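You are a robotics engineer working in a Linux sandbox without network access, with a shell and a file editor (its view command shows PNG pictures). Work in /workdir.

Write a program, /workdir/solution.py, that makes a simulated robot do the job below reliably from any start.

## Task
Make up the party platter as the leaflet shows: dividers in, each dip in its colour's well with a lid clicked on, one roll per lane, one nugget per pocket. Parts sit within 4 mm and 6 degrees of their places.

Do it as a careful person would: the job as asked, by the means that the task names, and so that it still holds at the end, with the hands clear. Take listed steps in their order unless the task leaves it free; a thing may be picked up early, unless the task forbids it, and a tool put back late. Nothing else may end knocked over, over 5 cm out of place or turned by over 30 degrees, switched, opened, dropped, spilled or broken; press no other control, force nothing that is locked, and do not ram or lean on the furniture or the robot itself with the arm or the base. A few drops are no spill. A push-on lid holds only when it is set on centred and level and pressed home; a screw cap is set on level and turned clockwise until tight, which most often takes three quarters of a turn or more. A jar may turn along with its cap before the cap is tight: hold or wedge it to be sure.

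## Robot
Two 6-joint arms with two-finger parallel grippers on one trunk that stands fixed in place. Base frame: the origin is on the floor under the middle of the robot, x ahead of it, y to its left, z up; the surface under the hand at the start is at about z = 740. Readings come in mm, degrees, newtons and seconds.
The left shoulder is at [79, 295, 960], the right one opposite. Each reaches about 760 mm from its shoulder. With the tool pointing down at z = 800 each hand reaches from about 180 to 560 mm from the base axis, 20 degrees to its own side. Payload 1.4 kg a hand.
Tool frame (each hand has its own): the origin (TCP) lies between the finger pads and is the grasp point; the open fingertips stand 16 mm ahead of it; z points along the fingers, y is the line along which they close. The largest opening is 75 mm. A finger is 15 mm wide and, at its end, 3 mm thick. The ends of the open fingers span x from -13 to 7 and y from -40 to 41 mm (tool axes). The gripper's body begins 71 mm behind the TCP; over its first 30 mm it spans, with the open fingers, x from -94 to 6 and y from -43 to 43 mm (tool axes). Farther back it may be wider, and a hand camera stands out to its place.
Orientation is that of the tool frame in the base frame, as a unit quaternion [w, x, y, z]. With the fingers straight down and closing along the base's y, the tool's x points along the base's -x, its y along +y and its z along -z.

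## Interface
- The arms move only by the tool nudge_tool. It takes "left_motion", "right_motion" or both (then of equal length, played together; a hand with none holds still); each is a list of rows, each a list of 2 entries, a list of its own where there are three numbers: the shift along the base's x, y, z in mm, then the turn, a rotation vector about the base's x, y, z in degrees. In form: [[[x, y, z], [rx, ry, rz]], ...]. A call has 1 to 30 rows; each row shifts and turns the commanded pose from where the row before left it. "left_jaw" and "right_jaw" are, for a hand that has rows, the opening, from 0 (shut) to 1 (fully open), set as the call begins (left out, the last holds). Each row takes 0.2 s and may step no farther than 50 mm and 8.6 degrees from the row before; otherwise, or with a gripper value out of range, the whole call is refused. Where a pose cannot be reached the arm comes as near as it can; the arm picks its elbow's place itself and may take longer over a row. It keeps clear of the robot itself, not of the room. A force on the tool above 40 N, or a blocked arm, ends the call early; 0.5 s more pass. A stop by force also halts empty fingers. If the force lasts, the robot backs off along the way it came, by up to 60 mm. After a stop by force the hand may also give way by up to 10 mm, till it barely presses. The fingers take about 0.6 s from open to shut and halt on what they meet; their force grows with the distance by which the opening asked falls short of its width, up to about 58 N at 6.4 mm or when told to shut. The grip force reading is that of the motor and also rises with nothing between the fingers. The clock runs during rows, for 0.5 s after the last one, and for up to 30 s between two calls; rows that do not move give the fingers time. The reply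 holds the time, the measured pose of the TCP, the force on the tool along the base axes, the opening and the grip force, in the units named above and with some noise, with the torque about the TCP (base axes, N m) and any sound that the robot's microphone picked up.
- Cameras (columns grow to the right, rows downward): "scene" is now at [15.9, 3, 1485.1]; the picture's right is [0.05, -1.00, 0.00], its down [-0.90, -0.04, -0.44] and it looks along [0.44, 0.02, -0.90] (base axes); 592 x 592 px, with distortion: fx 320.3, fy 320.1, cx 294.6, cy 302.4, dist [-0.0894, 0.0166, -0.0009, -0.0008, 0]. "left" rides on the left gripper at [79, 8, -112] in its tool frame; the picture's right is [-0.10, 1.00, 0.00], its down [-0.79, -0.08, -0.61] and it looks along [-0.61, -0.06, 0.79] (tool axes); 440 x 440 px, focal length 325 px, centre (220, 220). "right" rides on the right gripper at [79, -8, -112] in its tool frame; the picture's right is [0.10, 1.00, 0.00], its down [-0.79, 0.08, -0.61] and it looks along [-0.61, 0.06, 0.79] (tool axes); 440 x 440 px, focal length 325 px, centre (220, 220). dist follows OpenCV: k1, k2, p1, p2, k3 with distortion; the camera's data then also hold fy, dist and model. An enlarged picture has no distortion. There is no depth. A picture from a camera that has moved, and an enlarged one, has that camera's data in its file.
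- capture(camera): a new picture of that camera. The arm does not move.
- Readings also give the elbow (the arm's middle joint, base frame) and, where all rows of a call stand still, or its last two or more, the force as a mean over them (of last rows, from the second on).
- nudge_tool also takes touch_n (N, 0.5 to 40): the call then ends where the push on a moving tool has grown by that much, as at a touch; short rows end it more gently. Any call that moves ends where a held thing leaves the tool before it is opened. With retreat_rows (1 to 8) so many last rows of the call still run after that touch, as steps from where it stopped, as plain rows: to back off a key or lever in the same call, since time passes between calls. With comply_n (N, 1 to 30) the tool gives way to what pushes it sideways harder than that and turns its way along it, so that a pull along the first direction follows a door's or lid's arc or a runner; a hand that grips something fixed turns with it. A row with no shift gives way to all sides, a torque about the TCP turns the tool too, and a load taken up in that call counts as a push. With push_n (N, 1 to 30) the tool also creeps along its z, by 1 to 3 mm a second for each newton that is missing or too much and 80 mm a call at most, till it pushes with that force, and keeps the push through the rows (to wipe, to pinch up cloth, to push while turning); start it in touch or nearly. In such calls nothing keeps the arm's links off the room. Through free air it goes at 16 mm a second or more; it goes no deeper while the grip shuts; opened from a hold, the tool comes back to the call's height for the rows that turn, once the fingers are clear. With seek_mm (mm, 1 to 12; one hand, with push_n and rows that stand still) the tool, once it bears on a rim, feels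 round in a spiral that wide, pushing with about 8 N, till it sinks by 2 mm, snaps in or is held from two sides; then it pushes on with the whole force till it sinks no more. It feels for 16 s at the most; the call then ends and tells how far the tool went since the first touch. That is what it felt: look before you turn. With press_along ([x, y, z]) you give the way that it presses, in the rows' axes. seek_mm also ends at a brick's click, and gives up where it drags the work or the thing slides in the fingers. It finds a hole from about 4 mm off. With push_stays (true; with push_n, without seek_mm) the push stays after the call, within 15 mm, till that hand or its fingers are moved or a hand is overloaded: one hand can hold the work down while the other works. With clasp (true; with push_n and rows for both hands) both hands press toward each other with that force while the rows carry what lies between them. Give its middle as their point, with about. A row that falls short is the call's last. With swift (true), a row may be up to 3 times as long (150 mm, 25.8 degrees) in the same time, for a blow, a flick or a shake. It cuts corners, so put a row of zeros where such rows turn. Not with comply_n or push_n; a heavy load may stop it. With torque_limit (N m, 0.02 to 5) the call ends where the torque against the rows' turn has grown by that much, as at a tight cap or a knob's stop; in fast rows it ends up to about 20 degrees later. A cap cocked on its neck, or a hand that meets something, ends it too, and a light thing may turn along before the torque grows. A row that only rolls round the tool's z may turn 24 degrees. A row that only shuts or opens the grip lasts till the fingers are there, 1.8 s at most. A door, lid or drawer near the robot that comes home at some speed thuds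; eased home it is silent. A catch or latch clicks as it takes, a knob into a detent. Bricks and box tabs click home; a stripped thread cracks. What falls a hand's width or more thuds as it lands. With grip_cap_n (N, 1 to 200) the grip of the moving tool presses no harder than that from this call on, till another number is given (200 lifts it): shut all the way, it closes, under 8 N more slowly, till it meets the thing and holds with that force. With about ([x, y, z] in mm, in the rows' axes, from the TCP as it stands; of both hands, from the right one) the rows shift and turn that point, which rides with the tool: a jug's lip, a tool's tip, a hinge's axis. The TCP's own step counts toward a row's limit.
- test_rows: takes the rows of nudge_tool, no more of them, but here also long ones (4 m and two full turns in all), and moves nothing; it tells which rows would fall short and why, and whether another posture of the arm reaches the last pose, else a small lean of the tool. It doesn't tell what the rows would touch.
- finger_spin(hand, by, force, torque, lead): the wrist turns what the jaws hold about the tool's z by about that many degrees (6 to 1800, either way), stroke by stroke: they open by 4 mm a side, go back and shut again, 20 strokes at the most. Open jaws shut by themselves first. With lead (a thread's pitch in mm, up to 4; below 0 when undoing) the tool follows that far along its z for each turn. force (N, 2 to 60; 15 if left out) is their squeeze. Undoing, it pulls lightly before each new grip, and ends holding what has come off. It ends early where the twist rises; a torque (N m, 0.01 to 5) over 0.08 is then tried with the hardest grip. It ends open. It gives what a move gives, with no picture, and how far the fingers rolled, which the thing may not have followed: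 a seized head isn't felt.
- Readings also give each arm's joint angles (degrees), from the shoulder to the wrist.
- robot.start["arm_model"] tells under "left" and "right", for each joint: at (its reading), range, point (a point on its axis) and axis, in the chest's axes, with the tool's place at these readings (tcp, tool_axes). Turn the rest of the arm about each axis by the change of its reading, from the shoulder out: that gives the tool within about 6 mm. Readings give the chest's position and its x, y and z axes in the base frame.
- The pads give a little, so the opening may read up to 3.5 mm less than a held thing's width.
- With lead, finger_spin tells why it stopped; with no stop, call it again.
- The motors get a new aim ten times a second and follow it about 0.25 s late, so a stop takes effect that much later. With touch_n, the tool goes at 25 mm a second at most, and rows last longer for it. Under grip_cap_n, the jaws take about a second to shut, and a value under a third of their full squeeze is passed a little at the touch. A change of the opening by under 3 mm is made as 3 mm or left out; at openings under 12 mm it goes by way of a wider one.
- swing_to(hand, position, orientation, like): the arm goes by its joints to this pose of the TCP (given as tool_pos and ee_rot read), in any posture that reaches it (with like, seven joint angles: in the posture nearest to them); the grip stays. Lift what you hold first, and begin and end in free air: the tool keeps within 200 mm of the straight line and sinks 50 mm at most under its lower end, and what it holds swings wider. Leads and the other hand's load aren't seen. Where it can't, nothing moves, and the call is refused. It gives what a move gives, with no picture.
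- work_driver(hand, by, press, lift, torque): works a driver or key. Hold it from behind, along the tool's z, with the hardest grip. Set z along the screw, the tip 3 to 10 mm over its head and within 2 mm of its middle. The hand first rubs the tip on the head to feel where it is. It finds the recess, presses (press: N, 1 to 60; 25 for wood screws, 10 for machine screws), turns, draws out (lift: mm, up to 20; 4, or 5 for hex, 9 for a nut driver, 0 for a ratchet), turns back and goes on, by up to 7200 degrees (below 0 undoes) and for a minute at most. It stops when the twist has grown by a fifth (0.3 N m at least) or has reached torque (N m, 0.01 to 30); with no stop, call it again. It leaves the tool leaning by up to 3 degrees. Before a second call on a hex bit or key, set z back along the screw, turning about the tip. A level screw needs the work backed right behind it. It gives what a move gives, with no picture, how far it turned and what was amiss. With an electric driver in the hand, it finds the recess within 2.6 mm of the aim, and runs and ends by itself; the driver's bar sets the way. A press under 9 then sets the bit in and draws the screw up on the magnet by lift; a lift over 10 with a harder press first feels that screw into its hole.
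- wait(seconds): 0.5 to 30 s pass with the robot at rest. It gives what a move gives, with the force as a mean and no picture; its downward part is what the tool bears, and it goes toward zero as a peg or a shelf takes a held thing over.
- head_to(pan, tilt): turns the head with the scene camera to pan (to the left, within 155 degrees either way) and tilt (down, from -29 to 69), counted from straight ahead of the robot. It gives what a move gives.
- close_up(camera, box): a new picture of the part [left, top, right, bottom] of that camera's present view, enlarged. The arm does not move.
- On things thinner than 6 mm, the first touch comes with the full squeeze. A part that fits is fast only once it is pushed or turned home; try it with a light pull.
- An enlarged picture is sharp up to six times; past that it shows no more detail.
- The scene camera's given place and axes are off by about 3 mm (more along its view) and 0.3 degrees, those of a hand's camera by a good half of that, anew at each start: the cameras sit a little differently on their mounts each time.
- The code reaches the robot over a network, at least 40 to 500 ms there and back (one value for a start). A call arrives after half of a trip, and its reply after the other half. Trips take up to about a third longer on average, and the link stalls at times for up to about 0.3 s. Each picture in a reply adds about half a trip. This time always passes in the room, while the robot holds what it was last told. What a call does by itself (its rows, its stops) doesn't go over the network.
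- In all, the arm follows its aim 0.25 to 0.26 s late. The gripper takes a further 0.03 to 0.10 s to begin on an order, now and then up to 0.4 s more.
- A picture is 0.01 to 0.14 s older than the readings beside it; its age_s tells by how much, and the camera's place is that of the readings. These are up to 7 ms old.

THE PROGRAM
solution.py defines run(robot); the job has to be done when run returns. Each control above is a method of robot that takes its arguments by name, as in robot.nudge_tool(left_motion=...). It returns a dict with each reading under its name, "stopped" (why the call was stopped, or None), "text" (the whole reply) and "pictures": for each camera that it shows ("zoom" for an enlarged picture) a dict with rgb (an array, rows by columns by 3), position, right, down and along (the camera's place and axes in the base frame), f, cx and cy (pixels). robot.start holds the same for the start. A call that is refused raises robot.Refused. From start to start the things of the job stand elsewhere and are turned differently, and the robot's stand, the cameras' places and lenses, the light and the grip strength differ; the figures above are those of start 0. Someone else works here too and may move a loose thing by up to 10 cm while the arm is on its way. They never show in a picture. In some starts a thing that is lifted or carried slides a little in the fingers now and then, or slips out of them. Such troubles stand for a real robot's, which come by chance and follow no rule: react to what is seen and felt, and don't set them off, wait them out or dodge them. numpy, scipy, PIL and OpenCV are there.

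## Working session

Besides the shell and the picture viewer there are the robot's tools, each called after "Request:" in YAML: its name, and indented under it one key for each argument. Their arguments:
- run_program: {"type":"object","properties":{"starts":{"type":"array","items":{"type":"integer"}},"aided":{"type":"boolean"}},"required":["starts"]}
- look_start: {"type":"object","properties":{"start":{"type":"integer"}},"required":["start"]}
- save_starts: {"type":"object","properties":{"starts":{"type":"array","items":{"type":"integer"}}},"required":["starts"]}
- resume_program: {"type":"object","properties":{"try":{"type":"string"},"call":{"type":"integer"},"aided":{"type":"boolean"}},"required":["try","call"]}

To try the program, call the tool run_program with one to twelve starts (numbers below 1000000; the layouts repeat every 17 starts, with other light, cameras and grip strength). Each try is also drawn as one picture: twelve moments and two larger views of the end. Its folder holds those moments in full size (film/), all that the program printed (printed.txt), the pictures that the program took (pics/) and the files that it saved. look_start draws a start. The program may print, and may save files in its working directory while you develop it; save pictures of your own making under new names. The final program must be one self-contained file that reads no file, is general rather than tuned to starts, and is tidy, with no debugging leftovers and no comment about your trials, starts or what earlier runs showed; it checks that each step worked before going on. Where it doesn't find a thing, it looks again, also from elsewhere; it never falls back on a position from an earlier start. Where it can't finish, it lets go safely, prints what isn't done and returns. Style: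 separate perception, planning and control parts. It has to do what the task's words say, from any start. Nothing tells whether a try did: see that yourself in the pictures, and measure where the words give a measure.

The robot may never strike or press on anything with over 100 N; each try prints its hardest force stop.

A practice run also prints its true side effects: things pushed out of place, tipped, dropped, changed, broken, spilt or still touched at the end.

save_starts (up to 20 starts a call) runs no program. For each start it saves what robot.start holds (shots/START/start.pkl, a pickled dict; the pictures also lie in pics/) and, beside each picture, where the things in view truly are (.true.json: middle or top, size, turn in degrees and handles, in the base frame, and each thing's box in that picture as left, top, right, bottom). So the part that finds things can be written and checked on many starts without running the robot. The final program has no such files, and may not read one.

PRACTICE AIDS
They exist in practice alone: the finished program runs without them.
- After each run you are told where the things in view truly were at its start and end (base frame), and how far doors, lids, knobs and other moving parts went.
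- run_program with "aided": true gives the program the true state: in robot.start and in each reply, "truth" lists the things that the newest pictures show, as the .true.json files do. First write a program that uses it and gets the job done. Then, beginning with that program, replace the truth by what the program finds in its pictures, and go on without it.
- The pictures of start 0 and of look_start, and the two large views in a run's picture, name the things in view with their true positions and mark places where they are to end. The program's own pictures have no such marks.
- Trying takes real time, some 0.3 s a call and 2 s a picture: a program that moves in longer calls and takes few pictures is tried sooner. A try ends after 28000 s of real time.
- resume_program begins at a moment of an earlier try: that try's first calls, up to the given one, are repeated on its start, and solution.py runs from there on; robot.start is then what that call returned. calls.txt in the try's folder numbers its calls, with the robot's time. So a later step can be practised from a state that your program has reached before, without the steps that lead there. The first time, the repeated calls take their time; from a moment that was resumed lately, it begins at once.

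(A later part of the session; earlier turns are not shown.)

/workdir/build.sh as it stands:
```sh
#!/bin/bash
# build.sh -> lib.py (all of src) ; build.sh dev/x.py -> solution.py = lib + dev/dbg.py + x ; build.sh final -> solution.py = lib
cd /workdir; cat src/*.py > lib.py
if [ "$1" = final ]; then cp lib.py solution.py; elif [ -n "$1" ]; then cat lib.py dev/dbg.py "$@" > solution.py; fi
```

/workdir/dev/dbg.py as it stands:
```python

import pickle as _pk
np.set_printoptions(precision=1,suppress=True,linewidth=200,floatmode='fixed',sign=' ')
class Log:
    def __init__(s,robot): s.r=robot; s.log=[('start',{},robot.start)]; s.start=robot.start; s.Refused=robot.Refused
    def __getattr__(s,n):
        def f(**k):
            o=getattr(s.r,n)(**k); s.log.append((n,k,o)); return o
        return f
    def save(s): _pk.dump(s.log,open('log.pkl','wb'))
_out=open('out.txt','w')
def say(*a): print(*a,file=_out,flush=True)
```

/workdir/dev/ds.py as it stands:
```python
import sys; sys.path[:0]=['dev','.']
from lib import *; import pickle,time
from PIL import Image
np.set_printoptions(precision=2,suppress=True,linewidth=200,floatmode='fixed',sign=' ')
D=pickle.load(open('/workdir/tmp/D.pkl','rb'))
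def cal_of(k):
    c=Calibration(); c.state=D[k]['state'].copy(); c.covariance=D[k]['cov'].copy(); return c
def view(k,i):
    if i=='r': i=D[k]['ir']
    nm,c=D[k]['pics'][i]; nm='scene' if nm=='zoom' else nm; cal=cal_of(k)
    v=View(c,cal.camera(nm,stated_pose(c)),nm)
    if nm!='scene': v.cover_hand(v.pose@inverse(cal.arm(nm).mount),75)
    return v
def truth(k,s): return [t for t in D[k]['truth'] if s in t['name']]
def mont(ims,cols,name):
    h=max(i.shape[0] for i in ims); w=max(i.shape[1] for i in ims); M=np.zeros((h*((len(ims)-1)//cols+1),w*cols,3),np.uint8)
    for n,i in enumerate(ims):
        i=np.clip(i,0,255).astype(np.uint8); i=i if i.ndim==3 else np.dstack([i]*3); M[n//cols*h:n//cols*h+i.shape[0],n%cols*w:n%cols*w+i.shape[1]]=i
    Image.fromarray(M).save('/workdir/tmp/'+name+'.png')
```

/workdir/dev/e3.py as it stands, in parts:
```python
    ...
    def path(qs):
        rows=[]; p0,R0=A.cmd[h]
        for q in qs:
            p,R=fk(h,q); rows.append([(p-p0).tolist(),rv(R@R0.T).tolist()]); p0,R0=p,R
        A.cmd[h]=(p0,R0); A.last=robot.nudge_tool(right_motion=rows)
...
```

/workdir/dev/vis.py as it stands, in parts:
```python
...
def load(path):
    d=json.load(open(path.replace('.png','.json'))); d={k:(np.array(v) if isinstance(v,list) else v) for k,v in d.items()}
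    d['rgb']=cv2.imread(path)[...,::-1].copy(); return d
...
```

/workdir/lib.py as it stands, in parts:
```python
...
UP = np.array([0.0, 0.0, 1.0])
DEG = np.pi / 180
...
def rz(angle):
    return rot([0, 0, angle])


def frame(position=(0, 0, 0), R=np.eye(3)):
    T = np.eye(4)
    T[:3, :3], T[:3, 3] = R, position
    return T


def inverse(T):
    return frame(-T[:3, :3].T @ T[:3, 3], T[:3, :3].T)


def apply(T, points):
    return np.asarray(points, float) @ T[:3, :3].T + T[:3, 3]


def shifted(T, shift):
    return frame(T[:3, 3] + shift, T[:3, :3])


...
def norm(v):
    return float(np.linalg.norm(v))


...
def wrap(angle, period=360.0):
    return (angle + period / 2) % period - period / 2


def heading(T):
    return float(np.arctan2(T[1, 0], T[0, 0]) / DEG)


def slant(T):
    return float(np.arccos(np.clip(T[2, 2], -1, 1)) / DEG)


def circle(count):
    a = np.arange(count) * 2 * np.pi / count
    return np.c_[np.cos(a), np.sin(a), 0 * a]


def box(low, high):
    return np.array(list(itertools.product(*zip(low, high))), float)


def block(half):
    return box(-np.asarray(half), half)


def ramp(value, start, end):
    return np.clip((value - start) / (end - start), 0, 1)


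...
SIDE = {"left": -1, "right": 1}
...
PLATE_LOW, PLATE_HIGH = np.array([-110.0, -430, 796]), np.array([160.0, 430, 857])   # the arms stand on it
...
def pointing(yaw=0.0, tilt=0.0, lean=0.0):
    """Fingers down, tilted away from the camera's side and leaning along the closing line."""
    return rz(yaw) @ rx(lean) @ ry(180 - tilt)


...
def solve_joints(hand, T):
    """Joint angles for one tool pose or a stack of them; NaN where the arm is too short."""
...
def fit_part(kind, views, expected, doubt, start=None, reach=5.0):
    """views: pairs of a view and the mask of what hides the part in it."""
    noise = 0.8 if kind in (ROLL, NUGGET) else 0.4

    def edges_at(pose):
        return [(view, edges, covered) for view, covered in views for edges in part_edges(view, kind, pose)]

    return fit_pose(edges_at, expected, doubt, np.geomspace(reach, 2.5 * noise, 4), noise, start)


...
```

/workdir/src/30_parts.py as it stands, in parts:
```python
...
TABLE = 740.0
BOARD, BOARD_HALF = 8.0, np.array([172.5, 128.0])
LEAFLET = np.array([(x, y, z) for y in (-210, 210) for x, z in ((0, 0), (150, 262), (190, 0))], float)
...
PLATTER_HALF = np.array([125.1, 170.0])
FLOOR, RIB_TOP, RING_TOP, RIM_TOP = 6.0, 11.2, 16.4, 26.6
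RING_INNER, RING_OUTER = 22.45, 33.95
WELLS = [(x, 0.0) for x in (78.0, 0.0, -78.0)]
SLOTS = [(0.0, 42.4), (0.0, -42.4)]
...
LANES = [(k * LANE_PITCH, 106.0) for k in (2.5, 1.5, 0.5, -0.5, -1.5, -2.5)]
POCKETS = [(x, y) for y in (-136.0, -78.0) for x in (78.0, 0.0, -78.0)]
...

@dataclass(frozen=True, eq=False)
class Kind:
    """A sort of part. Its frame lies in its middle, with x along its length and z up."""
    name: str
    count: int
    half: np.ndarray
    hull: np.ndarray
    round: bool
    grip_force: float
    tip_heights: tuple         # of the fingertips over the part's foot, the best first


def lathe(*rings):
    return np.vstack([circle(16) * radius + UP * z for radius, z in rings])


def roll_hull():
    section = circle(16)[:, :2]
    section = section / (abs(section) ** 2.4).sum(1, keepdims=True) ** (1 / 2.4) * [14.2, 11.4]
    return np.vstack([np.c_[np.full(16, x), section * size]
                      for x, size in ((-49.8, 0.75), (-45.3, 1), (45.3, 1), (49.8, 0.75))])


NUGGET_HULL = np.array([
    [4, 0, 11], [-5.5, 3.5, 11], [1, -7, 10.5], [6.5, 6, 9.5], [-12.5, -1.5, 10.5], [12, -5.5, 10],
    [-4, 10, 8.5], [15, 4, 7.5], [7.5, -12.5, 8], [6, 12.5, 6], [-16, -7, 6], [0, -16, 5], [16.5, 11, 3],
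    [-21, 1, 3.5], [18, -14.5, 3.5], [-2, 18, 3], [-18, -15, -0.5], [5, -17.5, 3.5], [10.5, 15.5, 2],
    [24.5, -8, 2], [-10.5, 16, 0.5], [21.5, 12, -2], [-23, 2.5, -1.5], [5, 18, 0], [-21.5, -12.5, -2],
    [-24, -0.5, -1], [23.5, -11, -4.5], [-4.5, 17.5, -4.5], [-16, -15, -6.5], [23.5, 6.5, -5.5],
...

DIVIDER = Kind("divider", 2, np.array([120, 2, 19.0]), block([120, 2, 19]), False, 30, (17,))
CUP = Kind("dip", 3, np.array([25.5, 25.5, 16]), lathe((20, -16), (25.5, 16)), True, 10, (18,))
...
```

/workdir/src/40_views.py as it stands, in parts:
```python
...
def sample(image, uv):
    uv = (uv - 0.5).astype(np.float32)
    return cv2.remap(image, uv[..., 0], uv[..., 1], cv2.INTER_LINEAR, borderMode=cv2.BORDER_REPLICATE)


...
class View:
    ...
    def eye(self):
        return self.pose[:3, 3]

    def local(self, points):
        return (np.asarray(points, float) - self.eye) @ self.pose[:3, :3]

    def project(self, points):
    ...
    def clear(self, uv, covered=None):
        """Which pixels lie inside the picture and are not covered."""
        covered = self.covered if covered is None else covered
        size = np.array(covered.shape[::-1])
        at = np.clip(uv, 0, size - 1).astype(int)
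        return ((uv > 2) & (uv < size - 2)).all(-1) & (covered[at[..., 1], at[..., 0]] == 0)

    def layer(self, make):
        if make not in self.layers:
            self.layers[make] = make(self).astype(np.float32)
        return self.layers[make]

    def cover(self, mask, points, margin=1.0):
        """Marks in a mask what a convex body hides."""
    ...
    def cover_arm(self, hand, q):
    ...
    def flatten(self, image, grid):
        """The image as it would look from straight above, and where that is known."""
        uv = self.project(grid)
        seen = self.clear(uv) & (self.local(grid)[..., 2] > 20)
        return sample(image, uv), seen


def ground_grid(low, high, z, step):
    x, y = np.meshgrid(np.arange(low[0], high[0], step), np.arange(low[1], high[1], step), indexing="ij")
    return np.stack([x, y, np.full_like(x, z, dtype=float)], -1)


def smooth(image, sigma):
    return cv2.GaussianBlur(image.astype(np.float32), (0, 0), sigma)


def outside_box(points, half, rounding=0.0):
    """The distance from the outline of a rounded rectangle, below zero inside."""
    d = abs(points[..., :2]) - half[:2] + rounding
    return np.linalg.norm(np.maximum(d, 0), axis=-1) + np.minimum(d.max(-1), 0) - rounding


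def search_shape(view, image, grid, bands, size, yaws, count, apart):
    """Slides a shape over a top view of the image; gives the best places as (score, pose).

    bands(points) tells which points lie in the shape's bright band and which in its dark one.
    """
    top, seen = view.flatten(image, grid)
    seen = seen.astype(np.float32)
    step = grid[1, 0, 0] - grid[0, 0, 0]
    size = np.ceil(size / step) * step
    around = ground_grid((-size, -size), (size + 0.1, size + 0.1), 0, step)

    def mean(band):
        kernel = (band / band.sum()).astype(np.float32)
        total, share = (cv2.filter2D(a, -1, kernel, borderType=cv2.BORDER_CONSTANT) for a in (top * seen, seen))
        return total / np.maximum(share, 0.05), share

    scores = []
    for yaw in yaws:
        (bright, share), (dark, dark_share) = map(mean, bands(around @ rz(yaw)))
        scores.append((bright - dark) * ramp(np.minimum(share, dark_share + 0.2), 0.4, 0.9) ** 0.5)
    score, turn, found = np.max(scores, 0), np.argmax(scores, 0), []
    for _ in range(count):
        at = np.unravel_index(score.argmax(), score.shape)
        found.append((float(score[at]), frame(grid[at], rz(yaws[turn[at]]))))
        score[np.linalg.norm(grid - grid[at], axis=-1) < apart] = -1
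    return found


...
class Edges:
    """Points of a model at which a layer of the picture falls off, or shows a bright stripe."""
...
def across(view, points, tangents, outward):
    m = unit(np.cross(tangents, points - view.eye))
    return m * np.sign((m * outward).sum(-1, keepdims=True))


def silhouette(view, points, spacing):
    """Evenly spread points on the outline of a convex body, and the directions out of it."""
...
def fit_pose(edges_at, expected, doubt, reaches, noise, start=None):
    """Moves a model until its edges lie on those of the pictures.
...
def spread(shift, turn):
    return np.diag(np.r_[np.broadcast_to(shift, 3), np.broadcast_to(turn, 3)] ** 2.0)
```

View /workdir/tmp/m1.png

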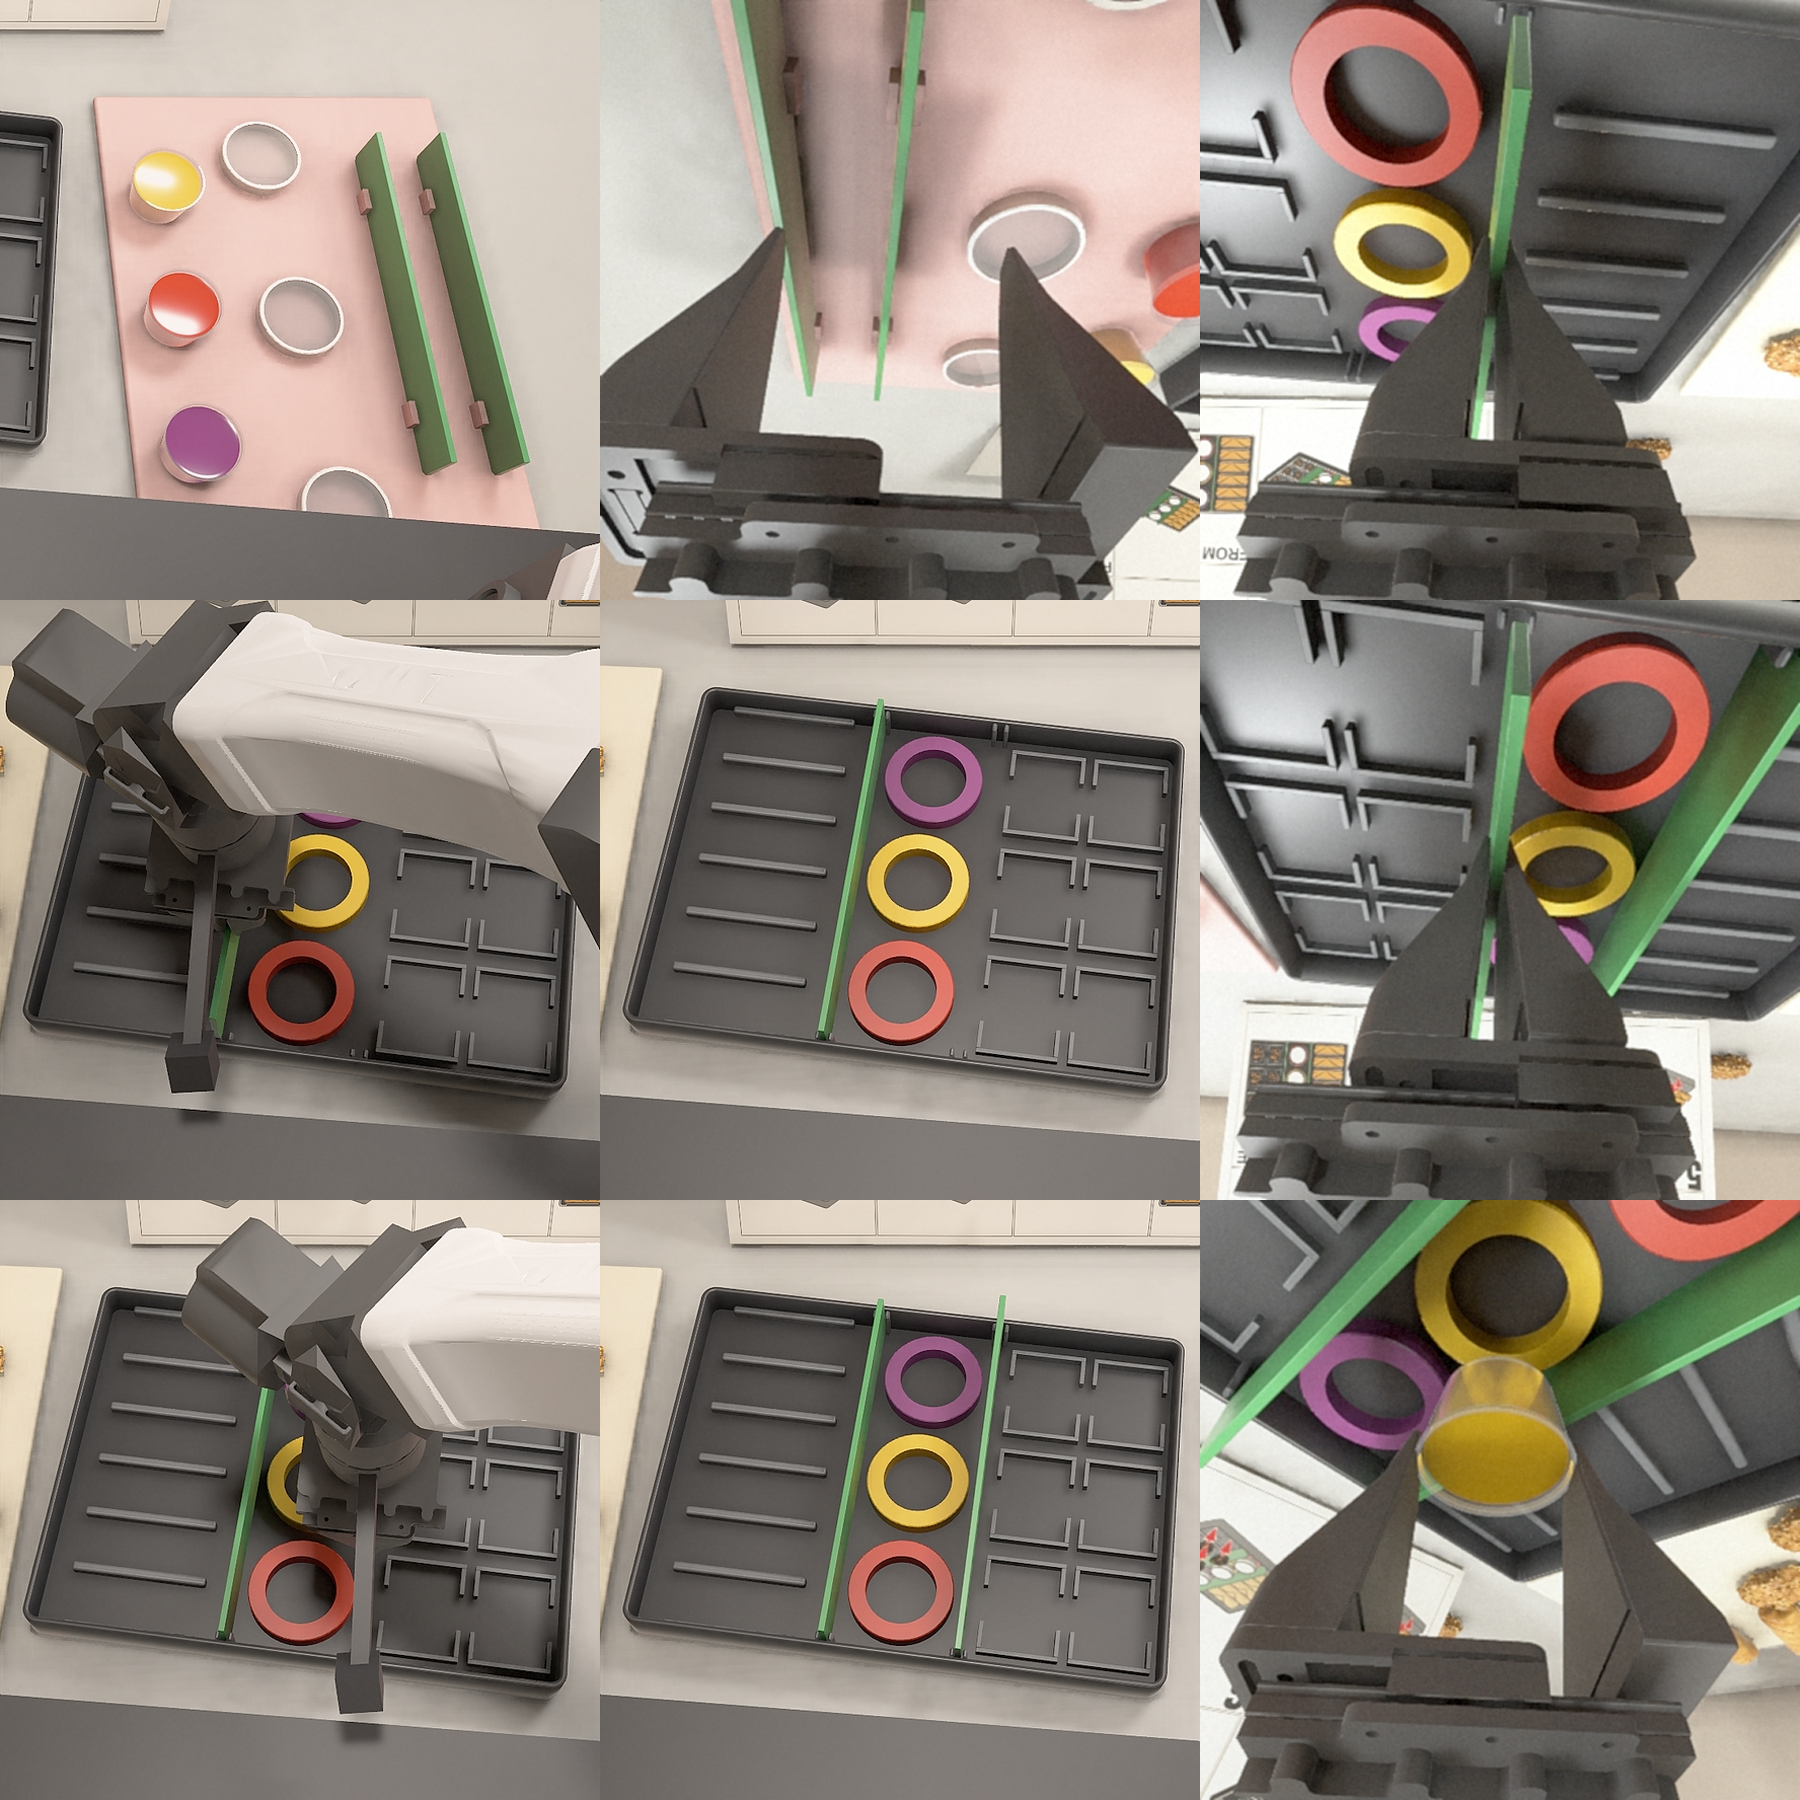

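```bash
cd /workdir; python3 - <<'E'
p='src/30_parts.py'; s=open(p).read()
a=s.index('@dataclass(frozen=True, eq=False)'); b=s.index('def lathe')
s=s[:a]+'''@dataclass(frozen=True, eq=False)
class Kind:
    """A sort of part. Its frame lies in its middle, with x along its length and z up."""
    name: str
    count: int
    half: np.ndarray
    hull: np.ndarray
    grip_force: float
    round: bool = False
    food: bool = False


'''+s[b:]
a=s.index('DIVIDER = Kind(')
s=s[:a]+'''DIVIDER = Kind("divider", 2, np.array([120, 2, 19.0]), block([120, 2, 19]), 45)
CUP = Kind("dip", 3, np.array([25.5, 25.5, 16]), lathe((20, -16), (25.5, 16)), 10, round=True)
LID = Kind("lid", 3, np.array([28.7, 28.7, 4.4]), lathe((28.7, -4.4), (28.7, 4.4)), 10, round=True)
ROLL = Kind("roll", 6, np.array([50.3, 14.3, 11.5]), roll_hull(), 4.5, food=True)
NUGGET = Kind("nugget", 6, np.array([24.3, 17.8, 11]), NUGGET_HULL, 4.5, food=True)
SAUCE_RADIUS, SAUCE_LEVEL = 23.3, 11.0
LID_INNER, LID_OVERLAP = 26.1, 6.0

LEAFLET_STEPS = [(DIVIDER, SLOTS), (CUP, WELLS), (LID, WELLS), (ROLL, LANES), (NUGGET, POCKETS)]


@dataclass(eq=False)
class Part:
    kind: Kind
    pose: np.ndarray
    hue: float = 0.0           # of a dip's sauce

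    @property
    def centre(self):
        return self.pose[:3, 3]

    @property
    def corners(self):
        return apply(self.pose, self.kind.hull)


@dataclass(eq=False)
class Place:
    """Where the leaflet wants a part, in the platter's frame."""
    kind: Kind
    pose: np.ndarray
    hue: float = 0.0           # of a well's ring

    @classmethod
    def at(cls, kind, spot):
        foot = FLOOR + (2 * CUP.half[2] - LID_OVERLAP if kind is LID else 0)
        return cls(kind, frame((*spot, foot + kind.half[2]), rz(90 if kind is ROLL else 0)))


'''
open(p,'w').write(s)
p='src/40_views.py'; s=open(p).read()
s=s.replace('''    top, seen = view.flatten(image, grid)
    seen = seen.astype(np.float32)
    step = grid[1, 0, 0] - grid[0, 0, 0]
''','''    top, seen = view.flatten(image, grid)
    step = grid[1, 0, 0] - grid[0, 0, 0]
    y, x, width, length = cv2.boundingRect(seen.astype(np.uint8))
    if not width:
        return []
    top, seen, grid = (a[x:x + length, y:y + width].astype(np.float32) for a in (top, seen, grid))
''')
open(p,'w').write(s)
E
cat > src/55_sight.py <<'E'
# ======================================================================================
# Perception: the parts, the boards and the leaflet
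# ======================================================================================

def hue(view):
    return wrap(cv2.cvtColor(smooth(view.rgb, 0.8), cv2.COLOR_RGB2HSV)[..., 0] - 20) + 20


def golden(view):
    return ramp(view.layer(hue), 14, 20) * ramp(view.layer(hue), 43, 38)


def crust(view):
    return ramp(view.layer(colourfulness), 0.36, 0.48) * golden(view)


def sauce(view):
    return ramp(view.layer(colourfulness), 0.32, 0.46) * (1 - golden(view)) * (view.layer(hue) < 75)


def browning(view):
    rgb = smooth(view.rgb, 0.8)
    return (rgb[..., 0] - rgb[..., 2]) / (rgb.max(2) + 12)


def greenness(view):
    rgb = smooth(view.rgb, 0.7)
    return rgb[..., 1] - np.maximum(rgb[..., 0], rgb[..., 2])


def bright_green(view):
    """Brightest on a divider's top edge; its faces are darker, or mirror what is near."""
    return np.maximum(view.layer(greenness), 0) * smooth(view.rgb[..., 1], 0.7) / 150


def whiteness(view):
    return np.log(smooth(view.rgb.min(2), 0.6) + 20)


def hue_at(view, points):
    """The hue of the colourful ones among some points."""
    uv = view.project(points)[None]
    weight = sample(view.layer(colourfulness), uv)[0] ** 4 * view.clear(uv[0]) + 1e-9
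    at = np.clip(uv[0], 0, np.array(view.covered.shape[::-1]) - 1).astype(int)
    return float(np.angle(weight @ np.exp(1j * DEG * view.layer(hue)[at[:, 1], at[:, 0]])) / DEG)


def ring_edges(view, pose, radius, z, side, layer, least):
    ring = circle(60)
    points, outward = apply(pose, ring * radius + UP * z), ring @ pose[:3, :3].T
    return Edges(points, across(view, points, np.cross(pose[:3, 2], outward), outward * side), layer, least)


def divider_edges(view, pose):
    (length, width, height), (along, sideways, _) = DIVIDER.half, pose[:3, :3].T
    ridge = apply(pose, np.linspace((4 - length, 0, height), (length - 4, 0, height), 40))
    m = across(view, ridge, along, sideways)
    stripe = width * (m @ sideways) * view.focal[0] / np.maximum(view.local(ridge)[:, 2], 20)
    ends = apply(pose, [(x, y, height) for x in (-length, length) for y in (-0.5, 0.5)])
    outward = np.repeat([-along, along], 2, 0)
    return [Edges(ridge, m, bright_green, 2, stripe),
            Edges(ends, across(view, ends, sideways, outward), bright_green, 3, weight=2.0)]


def part_edges(view, kind, pose):
    if kind is DIVIDER:
        return divider_edges(view, pose)
    if kind is LID:
        return [ring_edges(view, pose, radius, LID.half[2], side, whiteness, 0.03)
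                for radius, side in ((LID.half[0], 1), (LID_INNER, -1))]
    if kind is CUP:
        return [ring_edges(view, pose, SAUCE_RADIUS, SAUCE_LEVEL, 1, colourfulness, 0.04)]
    return [Edges(*silhouette(view, apply(pose, kind.hull), 2.0), browning, 0.04)]


def fit_part(kind, views, expected, doubt, start=None, reach=5.0):
    """views: pairs of a view and the mask of what hides the part in it."""
    noise = 0.8 if kind.food else 0.45

    def edges_at(pose):
        return [(view, edges, covered) for view, covered in views for edges in part_edges(view, kind, pose)]

    return fit_pose(edges_at, expected, doubt, np.geomspace(reach, 2.5 * noise, 4), noise, start)


def table_grid(z, step):
    return ground_grid((130, -680), (860, 680), z, step)


def search_dividers(view):
    grid = table_grid(TABLE + BOARD + DIVIDER.half[2], 2)
    top, seen = view.flatten(view.layer(greenness) / (view.rgb[..., 1] + 25), grid)
    count, labels = cv2.connectedComponents(((top > 0.08) & seen).astype(np.uint8))
    found = []
    for points in (grid[labels == k] for k in range(1, count)):
        if len(points) > 120:
            spreads, axes = np.linalg.eigh(np.cov(points[:, :2].T))
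            length = np.sqrt(3 * spreads[1]) / DIVIDER.half[0]
            yaw = wrap(np.arctan2(axes[1, 1], axes[0, 1]) / DEG, 180)
            found.append((min(length, 1 / length), frame(points.mean(0), rz(yaw))))
    return found


def search_parts(view, kind):
    """Rough poses at which parts of a kind may lie, each with a score up to about one."""
    def bands(points):
        radius = np.linalg.norm(points, axis=-1)
        if kind is LID:
            off = abs(radius - (LID.half[0] + LID_INNER) / 2)
            return off < 1.3, (off > 2.5) & (off < 5)
        outside = radius - SAUCE_RADIUS if kind is CUP else outside_box(points, kind.half, 6 if kind is ROLL else 15)
        return outside < -2, (outside > 3) & (outside < 9)

    if kind is DIVIDER:
        return search_dividers(view)
    image, level, step = {LID: (4 * view.layer(whiteness), LID.half[2], 1), CUP: (1.4 * view.layer(sauce), SAUCE_LEVEL, 2)
                          }.get(kind, (view.layer(crust), 0, 2))
    yaws = [0] if kind.round else np.arange(0, 180, 6 if kind is ROLL else 15)
    grid = table_grid(TABLE + BOARD + kind.half[2] + level, step)
    found = search_shape(view, image, grid, bands, kind.half[0] + 10, yaws, kind.count + 6, 1.7 * kind.half[1])
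    return [(score, shifted(pose, -UP * level)) for score, pose in found]


E
cat > src/60_table.py <<'E'
# ======================================================================================
# Perception: what is known of the table
# ======================================================================================

def within(pose, half, point):
    return bool(outside_box(apply(inverse(pose), point), half) < 0)


class Table:
    """The platter, the boards, the leaflet and every part that has been found."""
    SEEN_POINTS, SURE = 14, 0.5
    LOOSE = spread([4, 4, 1.5], [3, 3, 8])

    def __init__(self, calibration):
        self.calibration = calibration
        self.boards, self.leaflet, self.clips, self.parts = [], None, [], []
        self.places = [Place.at(kind, spot) for kind, spots in LEAFLET_STEPS for spot in spots]

    @property
    def platter(self):
        return self.calibration.platter()

    def goal(self, place):
        return self.platter @ place.pose

    def parts_of(self, kind):
        return [part for part in self.parts if part.kind is kind]

    def places_of(self, kind):
        return [place for place in self.places if place.kind is kind]

    def ground(self, point):
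        if within(self.platter, PLATTER_HALF, point):
            return TABLE + FLOOR
        return TABLE + BOARD * any(within(board, BOARD_HALF, point) for board in self.boards)

    def rings(self):
        return [apply(self.platter, circle(16) * RING_OUTER + (*well, RING_TOP)) for well in WELLS]

    def read_ring_colours(self, view):
        for place in self.places_of(CUP):
            ring = circle(24) * (RING_INNER + RING_OUTER) / 2 + (*place.pose[:2, 3], RING_TOP)
            place.hue = hue_at(view, apply(self.platter, ring))

    def suits(self, part, place):
        if part.kind is CUP:
            return place is min(self.places_of(CUP), key=lambda well: abs(wrap(well.hue - part.hue)))
        return part.kind is place.kind

    def miss(self, part, place):
        """How far a part is from a place: in mm and in degrees."""
        off = inverse(self.goal(place)) @ part.pose
        turn = 0.0 if part.kind.round else abs(wrap(heading(off), 180))
        pitch = np.arcsin(abs(off[2, 0])) / DEG
        return norm(off[:3, 3]), float(np.hypot(turn, pitch if part.kind.food else slant(off)))

    def occupant(self, place):
        """The part that lies at a place, however badly."""
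        near = [part for part in self.parts_of(place.kind) if self.miss(part, place)[0] < 19]
        return min(near, key=lambda part: self.miss(part, place)[0], default=None)

    def hiding(self, view, kind, centre, but=None):
        """The mask of what hides a part or looks like it."""
        mask = view.covered.copy()
        for other in self.parts:
            nearer = view.local(other.centre)[2] < view.local(centre)[2] and other.corners[:, 2].max() > centre[2]
            stacked = other.kind.round and kind.round and norm((other.centre - centre)[:2]) < 15
            alike = other.kind is kind or kind.food and (other.kind.food or other.kind is CUP)
            if other is not but and not stacked and (alike or nearer or other.kind is DIVIDER):
                view.cover(mask, other.corners, 1.5)
        for ring in self.rings() if kind.food else ():
            view.cover(mask, ring)
        return mask

    def fit(self, part, views, doubt, reach=5.0, turns=(0,)):
        masks = [(view, self.hiding(view, part.kind, part.centre, part)) for view in views]
        fits = [fit_part(part.kind, masks, part.pose @ frame(R=rz(turn)), doubt, reach=reach) for turn in turns]
        return max(fits, key=lambda fit: fit.share)

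    def search(self, kind, views):
        """Adds the parts of a kind that some views show and that are not yet known."""
        guesses = [(score, pose, view) for view in views for score, pose in search_parts(view, kind)]
        for score, pose, view in sorted(guesses, key=lambda guess: -guess[0]):
            if score < 0.35 or len(self.parts_of(kind)) == kind.count:
                break
            drop = self.ground(pose[:3, 3]) + kind.half[2] - pose[2, 3]
            part = Part(kind, shifted(pose, (pose[:3, 3] - view.eye) * drop / (pose[2, 3] - view.eye[2])))
            if self.taken(part):
                continue
            fit = self.fit(part, views, spread([6, 6, 1.5], [3, 3, 10]), 8, (0, 180) if kind is NUGGET else (0,))
            if fit.visible >= self.SEEN_POINTS and fit.share > self.SURE:
                part.pose = fit.pose
                part.hue = hue_at(view, apply(fit.pose, lathe((8, SAUCE_LEVEL), (18, SAUCE_LEVEL))))
                self.parts.append(part)

    def taken(self, part):
        """Whether what was found at a pose is already accounted for."""
        rivals = [other for other in self.parts if not (part.kind is LID and other.kind is CUP)]
        return any(within(other.pose, other.kind.half + 4, part.centre) for other in rivals)


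E
./build.sh; cat > dev/t11.py <<'E'
import sys; sys.path[:0]=['dev']
from ds import *
F=pickle.load(open('tmp/F.pkl','rb'))
def views(k):
    V=[view(k,i) for i in (1,2,3,4,'r')]
    if k==3:
        for v in V[:3]: v.pose=v.stated
    for v in V:
        v.cover(v.covered,box(PLATE_LOW,PLATE_HIGH),3); v.cover(v.covered,apply(F[k][1],LEAFLET),4)
        if v.camera=='scene':
            for h in SIDE: v.cover_arm(h,solve_joints(h,frame([300,-500*SIDE[h],1000],pointing())))
    return V
def table(k,n=5):
    cal=cal_of(k)
    if k==3: cal.state[30:]=[401,-72,-1]
    T=Table(cal); T.boards,T.leaflet=F[k]; V=views(k); T.read_ring_colours(V[0])
    for kind in (DIVIDER,CUP,LID,ROLL,NUGGET): T.search(kind,V[:n])
    return T,V
if __name__=='__main__':
    W={}; ims=[]
    for k in range(17):
        t=time.time(); T,V=table(k); out=[]
        for kind,nm in ((DIVIDER,'divider'),(CUP,'cup'),(LID,'lid'),(ROLL,'roll'),(NUGGET,'nugget')):
            E=[]
            for tr in truth(k,nm):
                p=min(T.parts_of(kind),key=lambda p:norm(p.centre-tr['centre']),default=None)
                if p: E.append((norm(p.centre-tr['centre']),0 if kind.round else abs(wrap(heading(p.pose)-tr['yaw']-90*(kind is DIVIDER),360 if kind is NUGGET else 180))))
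            sh=[int(100*T.fit(p,V,T.LOOSE).share) for p in T.parts_of(kind)]
            out.append('%d %s sh%d'%(len(T.parts_of(kind)),np.max(E,0).round(1).tolist() if E else '',min(sh,default=0)))
        print(k,'%.1fs'%(time.time()-t),' | '.join(out),[int(p.hue) for p in T.parts_of(CUP)],[int(p.hue) for p in T.places_of(CUP)])
        W[k]=(T.calibration.state,T.boards,T.leaflet,[(p.kind.name,p.pose,p.hue) for p in T.parts],[p.hue for p in T.places])
    pickle.dump(W,open('tmp/W.pkl','wb'))
E
python3 dev/t11.py
```

```text
0 5.8s 2 [1.5, 0.2] sh98 | 3 [1.2, 0.0] sh56 | 3  sh62 | 6 [7.0, 1.7] sh87 | 6 [3.2, 1.6] sh96 [-51, 46, 5] [-52, 50, 4]
1 6.2s 2 [4.6, 1.2] sh94 | 2 [0.7, 0.0] sh71 | 3  sh66 | 6 [9.7, 1.5] sh92 | 6 [2.6, 0.9] sh88 [46, 4] [-46, 56, 4]
2 6.0s 2 [9.8, 4.4] sh78 | 3 [1.5, 0.0] sh66 | 3  sh63 | 6 [3.9, 2.2] sh80 | 6 [3.6, 1.3] sh80 [-54, 46, 5] [-58, 49, 2]
3 5.9s 2 [19.9, 3.3] sh67 | 2 [4.2, 0.0] sh64 | 3  sh59 | 6 [10.6, 0.9] sh63 | 6 [12.5, 2.1] sh72 [6, 41] [-38, 33, 28]
4 5.5s 2 [8.5, 0.3] sh92 | 3 [0.7, 0.0] sh62 | 3  sh69 | 6 [4.4, 4.6] sh85 | 6 [1.8, 1.2] sh86 [-43, 7, 48] [-42, 57, 6]
5 5.6s 2 [5.6, 0.2] sh100 | 3 [1.6, 0.0] sh78 | 3  sh61 | 6 [4.8, 5.0] sh96 | 6 [2.8, 1.2] sh96 [8, 45, -48] [-48, 48, 4]
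6 5.2s 2 [2.7, 1.7] sh90 | 3 [1.6, 0.0] sh67 | 3  sh71 | 6 [10.0, 8.4] sh82 | 6 [2.3, 2.2] sh89 [-38, 6, 42] [-37, 45, 6]
7 6.3s 2 [2.1, 0.2] sh100 | 3 [1.5, 0.0] sh77 | 3  sh69 | 6 [7.8, 1.8] sh93 | 6 [2.0, 1.2] sh93 [47, 3, -54] [-54, 49, 4]
8 6.0s 2 [8.6, 0.3] sh100 | 3 [0.9, 0.0] sh66 | 3  sh98 | 6 [3.9, 2.0] sh80 | 6 [2.2, 1.1] sh85 [44, -42, 6] [-41, 46, 6]
9 5.6s 2 [2.6, 1.3] sh95 | 3 [2.1, 0.0] sh61 | 3  sh78 | 6 [2.8, 2.1] sh81 | 6 [2.4, 3.2] sh93 [44, -42, 6] [-40, 48, 6]
10 6.1s 2 [1.4, 0.6] sh94 | 3 [1.3, 0.0] sh73 | 3  sh69 | 6 [6.7, 1.6] sh92 | 6 [6.1, 3.0] sh87 [47, 3, -55] [-57, 52, 4]
11 6.0s 2 [1.6, 0.4] sh98 | 3 [1.5, 0.0] sh63 | 3  sh72 | 6 [6.2, 1.5] sh91 | 6 [3.3, 1.4] sh92 [-39, 7, 44] [-37, 48, 6]
12 6.9s 2 [4.2, 0.9] sh95 | 3 [1.1, 0.0] sh48 | 3  sh68 | 6 [5.1, 1.1] sh76 | 6 [4.0, 1.8] sh72 [-44, 46, 5] [-42, 52, 6]
13 7.8s 2 [13.2, 0.8] sh85 | 3 [1.9, 0.0] sh56 | 3  sh77 | 6 [4.7, 1.6] sh94 | 6 [2.1, 1.9] sh91 [-39, 6, 42] [-38, 48, 6]
14 7.0s 2 [8.0, 2.8] sh90 | 3 [1.0, 0.0] sh63 | 3  sh100 | 6 [4.2, 1.5] sh94 | 6 [1.9, 1.1] sh96 [46, -48, 5] [-48, 47, 4]
15 6.6s 2 [3.3, 0.4] sh100 | 3 [2.1, 0.0] sh80 | 3  sh64 | 6 [3.5, 2.5] sh88 | 6 [3.3, 2.4] sh86 [44, -43, 5] [-43, 46, 5]
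16 7.7s 2 [9.4, 1.0] sh89 | 3 [1.6, 0.0] sh70 | 3  sh58 | 6 [5.8, 2.6] sh85 | 6 [2.5, 3.9] sh77 [-37, 6, 42] [-36, 47, 6]
```

```bash
cd /workdir && ls -la . src dev | head -100 && cat build.sh && wc -l src/*.py
```

```text
.:
total 136
drwxr-xr-x  9 agent agent  4096 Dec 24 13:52 .
drwxr-xr-x 22 root  root   4096 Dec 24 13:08 ..
-rwxr-xr-x  1 agent agent   294 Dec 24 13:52 build.sh
drwxr-xr-x  2 agent agent  4096 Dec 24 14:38 dev
-rw-r--r--  1 agent agent 46073 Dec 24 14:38 lib.py
-rw-r--r--  1 agent agent   632 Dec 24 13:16 mont.py
drwxr-xr-x  2 agent agent  4096 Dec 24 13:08 pics
drwxr-xr-x 29 agent agent  4096 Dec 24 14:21 runs
drwxr-xr-x 19 agent agent  4096 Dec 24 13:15 shots
-rw-r--r--  1 agent agent 37872 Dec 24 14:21 solution.py
drwxr-xr-x  2 agent agent  4096 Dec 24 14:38 src
drwxr-xr-x  3 agent agent  4096 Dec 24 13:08 start0
drwxr-xr-x  2 agent agent  4096 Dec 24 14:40 tmp

dev:
total 156
drwxr-xr-x 2 agent agent 4096 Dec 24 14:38 .
drwxr-xr-x 9 agent agent 4096 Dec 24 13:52 ..
-rw-r--r-- 1 agent agent  509 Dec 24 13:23 a1.py
-rw-r--r-- 1 agent agent  723 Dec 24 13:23 a2.py
-rw-r--r-- 1 agent agent 2040 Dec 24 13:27 a3.py
-rw-r--r-- 1 agent agent 2307 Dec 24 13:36 a4.py
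-rw-r--r-- 1 agent agent 1187 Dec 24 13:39 a5.py
-rw-r--r-- 1 agent agent 2156 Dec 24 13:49 a6.py
-rw-r--r-- 1 agent agent 2281 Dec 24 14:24 a7.py
-rw-r--r-- 1 agent agent 1515 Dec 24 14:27 a8.py
-rw-r--r-- 1 agent agent  359 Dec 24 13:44 data.py
-rw-r--r-- 1 agent agent  491 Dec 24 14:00 dbg.py
-rw-r--r-- 1 agent agent 1044 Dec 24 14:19 ds.py
-rw-r--r-- 1 agent agent 1539 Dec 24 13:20 e1.py
-rw-r--r-- 1 agent agent 2588 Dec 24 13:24 e2.py
-rw-r--r-- 1 agent agent 2225 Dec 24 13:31 e3.py
-rw-r--r-- 1 agent agent 2276 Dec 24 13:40 e4.py
-rw-r--r-- 1 agent agent 3048 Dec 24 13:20 kin.py
-rw-r--r-- 1 agent agent  473 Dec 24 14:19 mk.py
-rw-r--r-- 1 agent agent  632 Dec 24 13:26 mont.py
-rw-r--r-- 1 agent agent 1545 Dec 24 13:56 t1.py
-rw-r--r-- 1 agent agent 2697 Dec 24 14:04 t10.py
-rw-r--r-- 1 agent agent 1727 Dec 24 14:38 t11.py
-rw-r--r-- 1 agent agent  905 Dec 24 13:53 t2.py
-rw-r--r-- 1 agent agent 3333 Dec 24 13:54 t3.py
-rw-r--r-- 1 agent agent 3887 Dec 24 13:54 t4.py
-rw-r--r-- 1 agent agent 1028 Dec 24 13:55 t5.py
-rw-r--r-- 1 agent agent 1115 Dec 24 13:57 t6.py
-rw-r--r-- 1 agent agent 3599 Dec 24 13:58 t7.py
-rw-r--r-- 1 agent agent 1102 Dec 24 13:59 t8.py
-rw-r--r-- 1 agent agent  808 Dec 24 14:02 t9.py
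-rw-r--r-- 1 agent agent 6872 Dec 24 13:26 trk.py
-rw-r--r-- 1 agent agent  786 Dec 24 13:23 vis.py
-rw-r--r-- 1 agent agent 2897 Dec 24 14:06 x0.py
-rw-r--r-- 1 agent agent 2138 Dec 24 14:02 x1.py
-rw-r--r-- 1 agent agent 4598 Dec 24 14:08 x2.py
-rw-r--r-- 1 agent agent 1475 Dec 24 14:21 x3.py

src:
total 72
drwxr-xr-x 2 agent agent  4096 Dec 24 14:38 .
drwxr-xr-x 9 agent agent  4096 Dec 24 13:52 ..
-rw-r--r-- 1 agent agent  2667 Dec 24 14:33 10_geometry.py
-rw-r--r-- 1 agent agent  4810 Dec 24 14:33 20_robot.py
-rw-r--r-- 1 agent agent  3657 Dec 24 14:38 30_parts.py
-rw-r--r-- 1 agent agent 11347 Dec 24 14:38 40_views.py
-rw-r--r-- 1 agent agent  7734 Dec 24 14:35 50_platter.py
-rw-r--r-- 1 agent agent  5166 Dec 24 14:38 55_sight.py
-rw-r--r-- 1 agent agent  1674 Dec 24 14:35 57_furniture.py
-rw-r--r-- 1 agent agent  4871 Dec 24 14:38 60_table.py
-rw-r--r-- 1 agent agent  4147 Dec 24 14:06 80_arm.py
#!/bin/bash
# build.sh -> lib.py (all of src) ; build.sh dev/x.py -> solution.py = lib + dev/dbg.py + x ; build.sh final -> solution.py = lib
cd /workdir; cat src/*.py > lib.py
if [ "$1" = final ]; then cp lib.py solution.py; elif [ -n "$1" ]; then cat lib.py dev/dbg.py "$@" > solution.py; fi
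  120 src/10_geometry.py
  112 src/20_robot.py
   92 src/30_parts.py
  254 src/40_views.py
  156 src/50_platter.py
  123 src/55_sight.py
   31 src/57_furniture.py
  101 src/60_table.py
   94 src/80_arm.py
 1083 total
```

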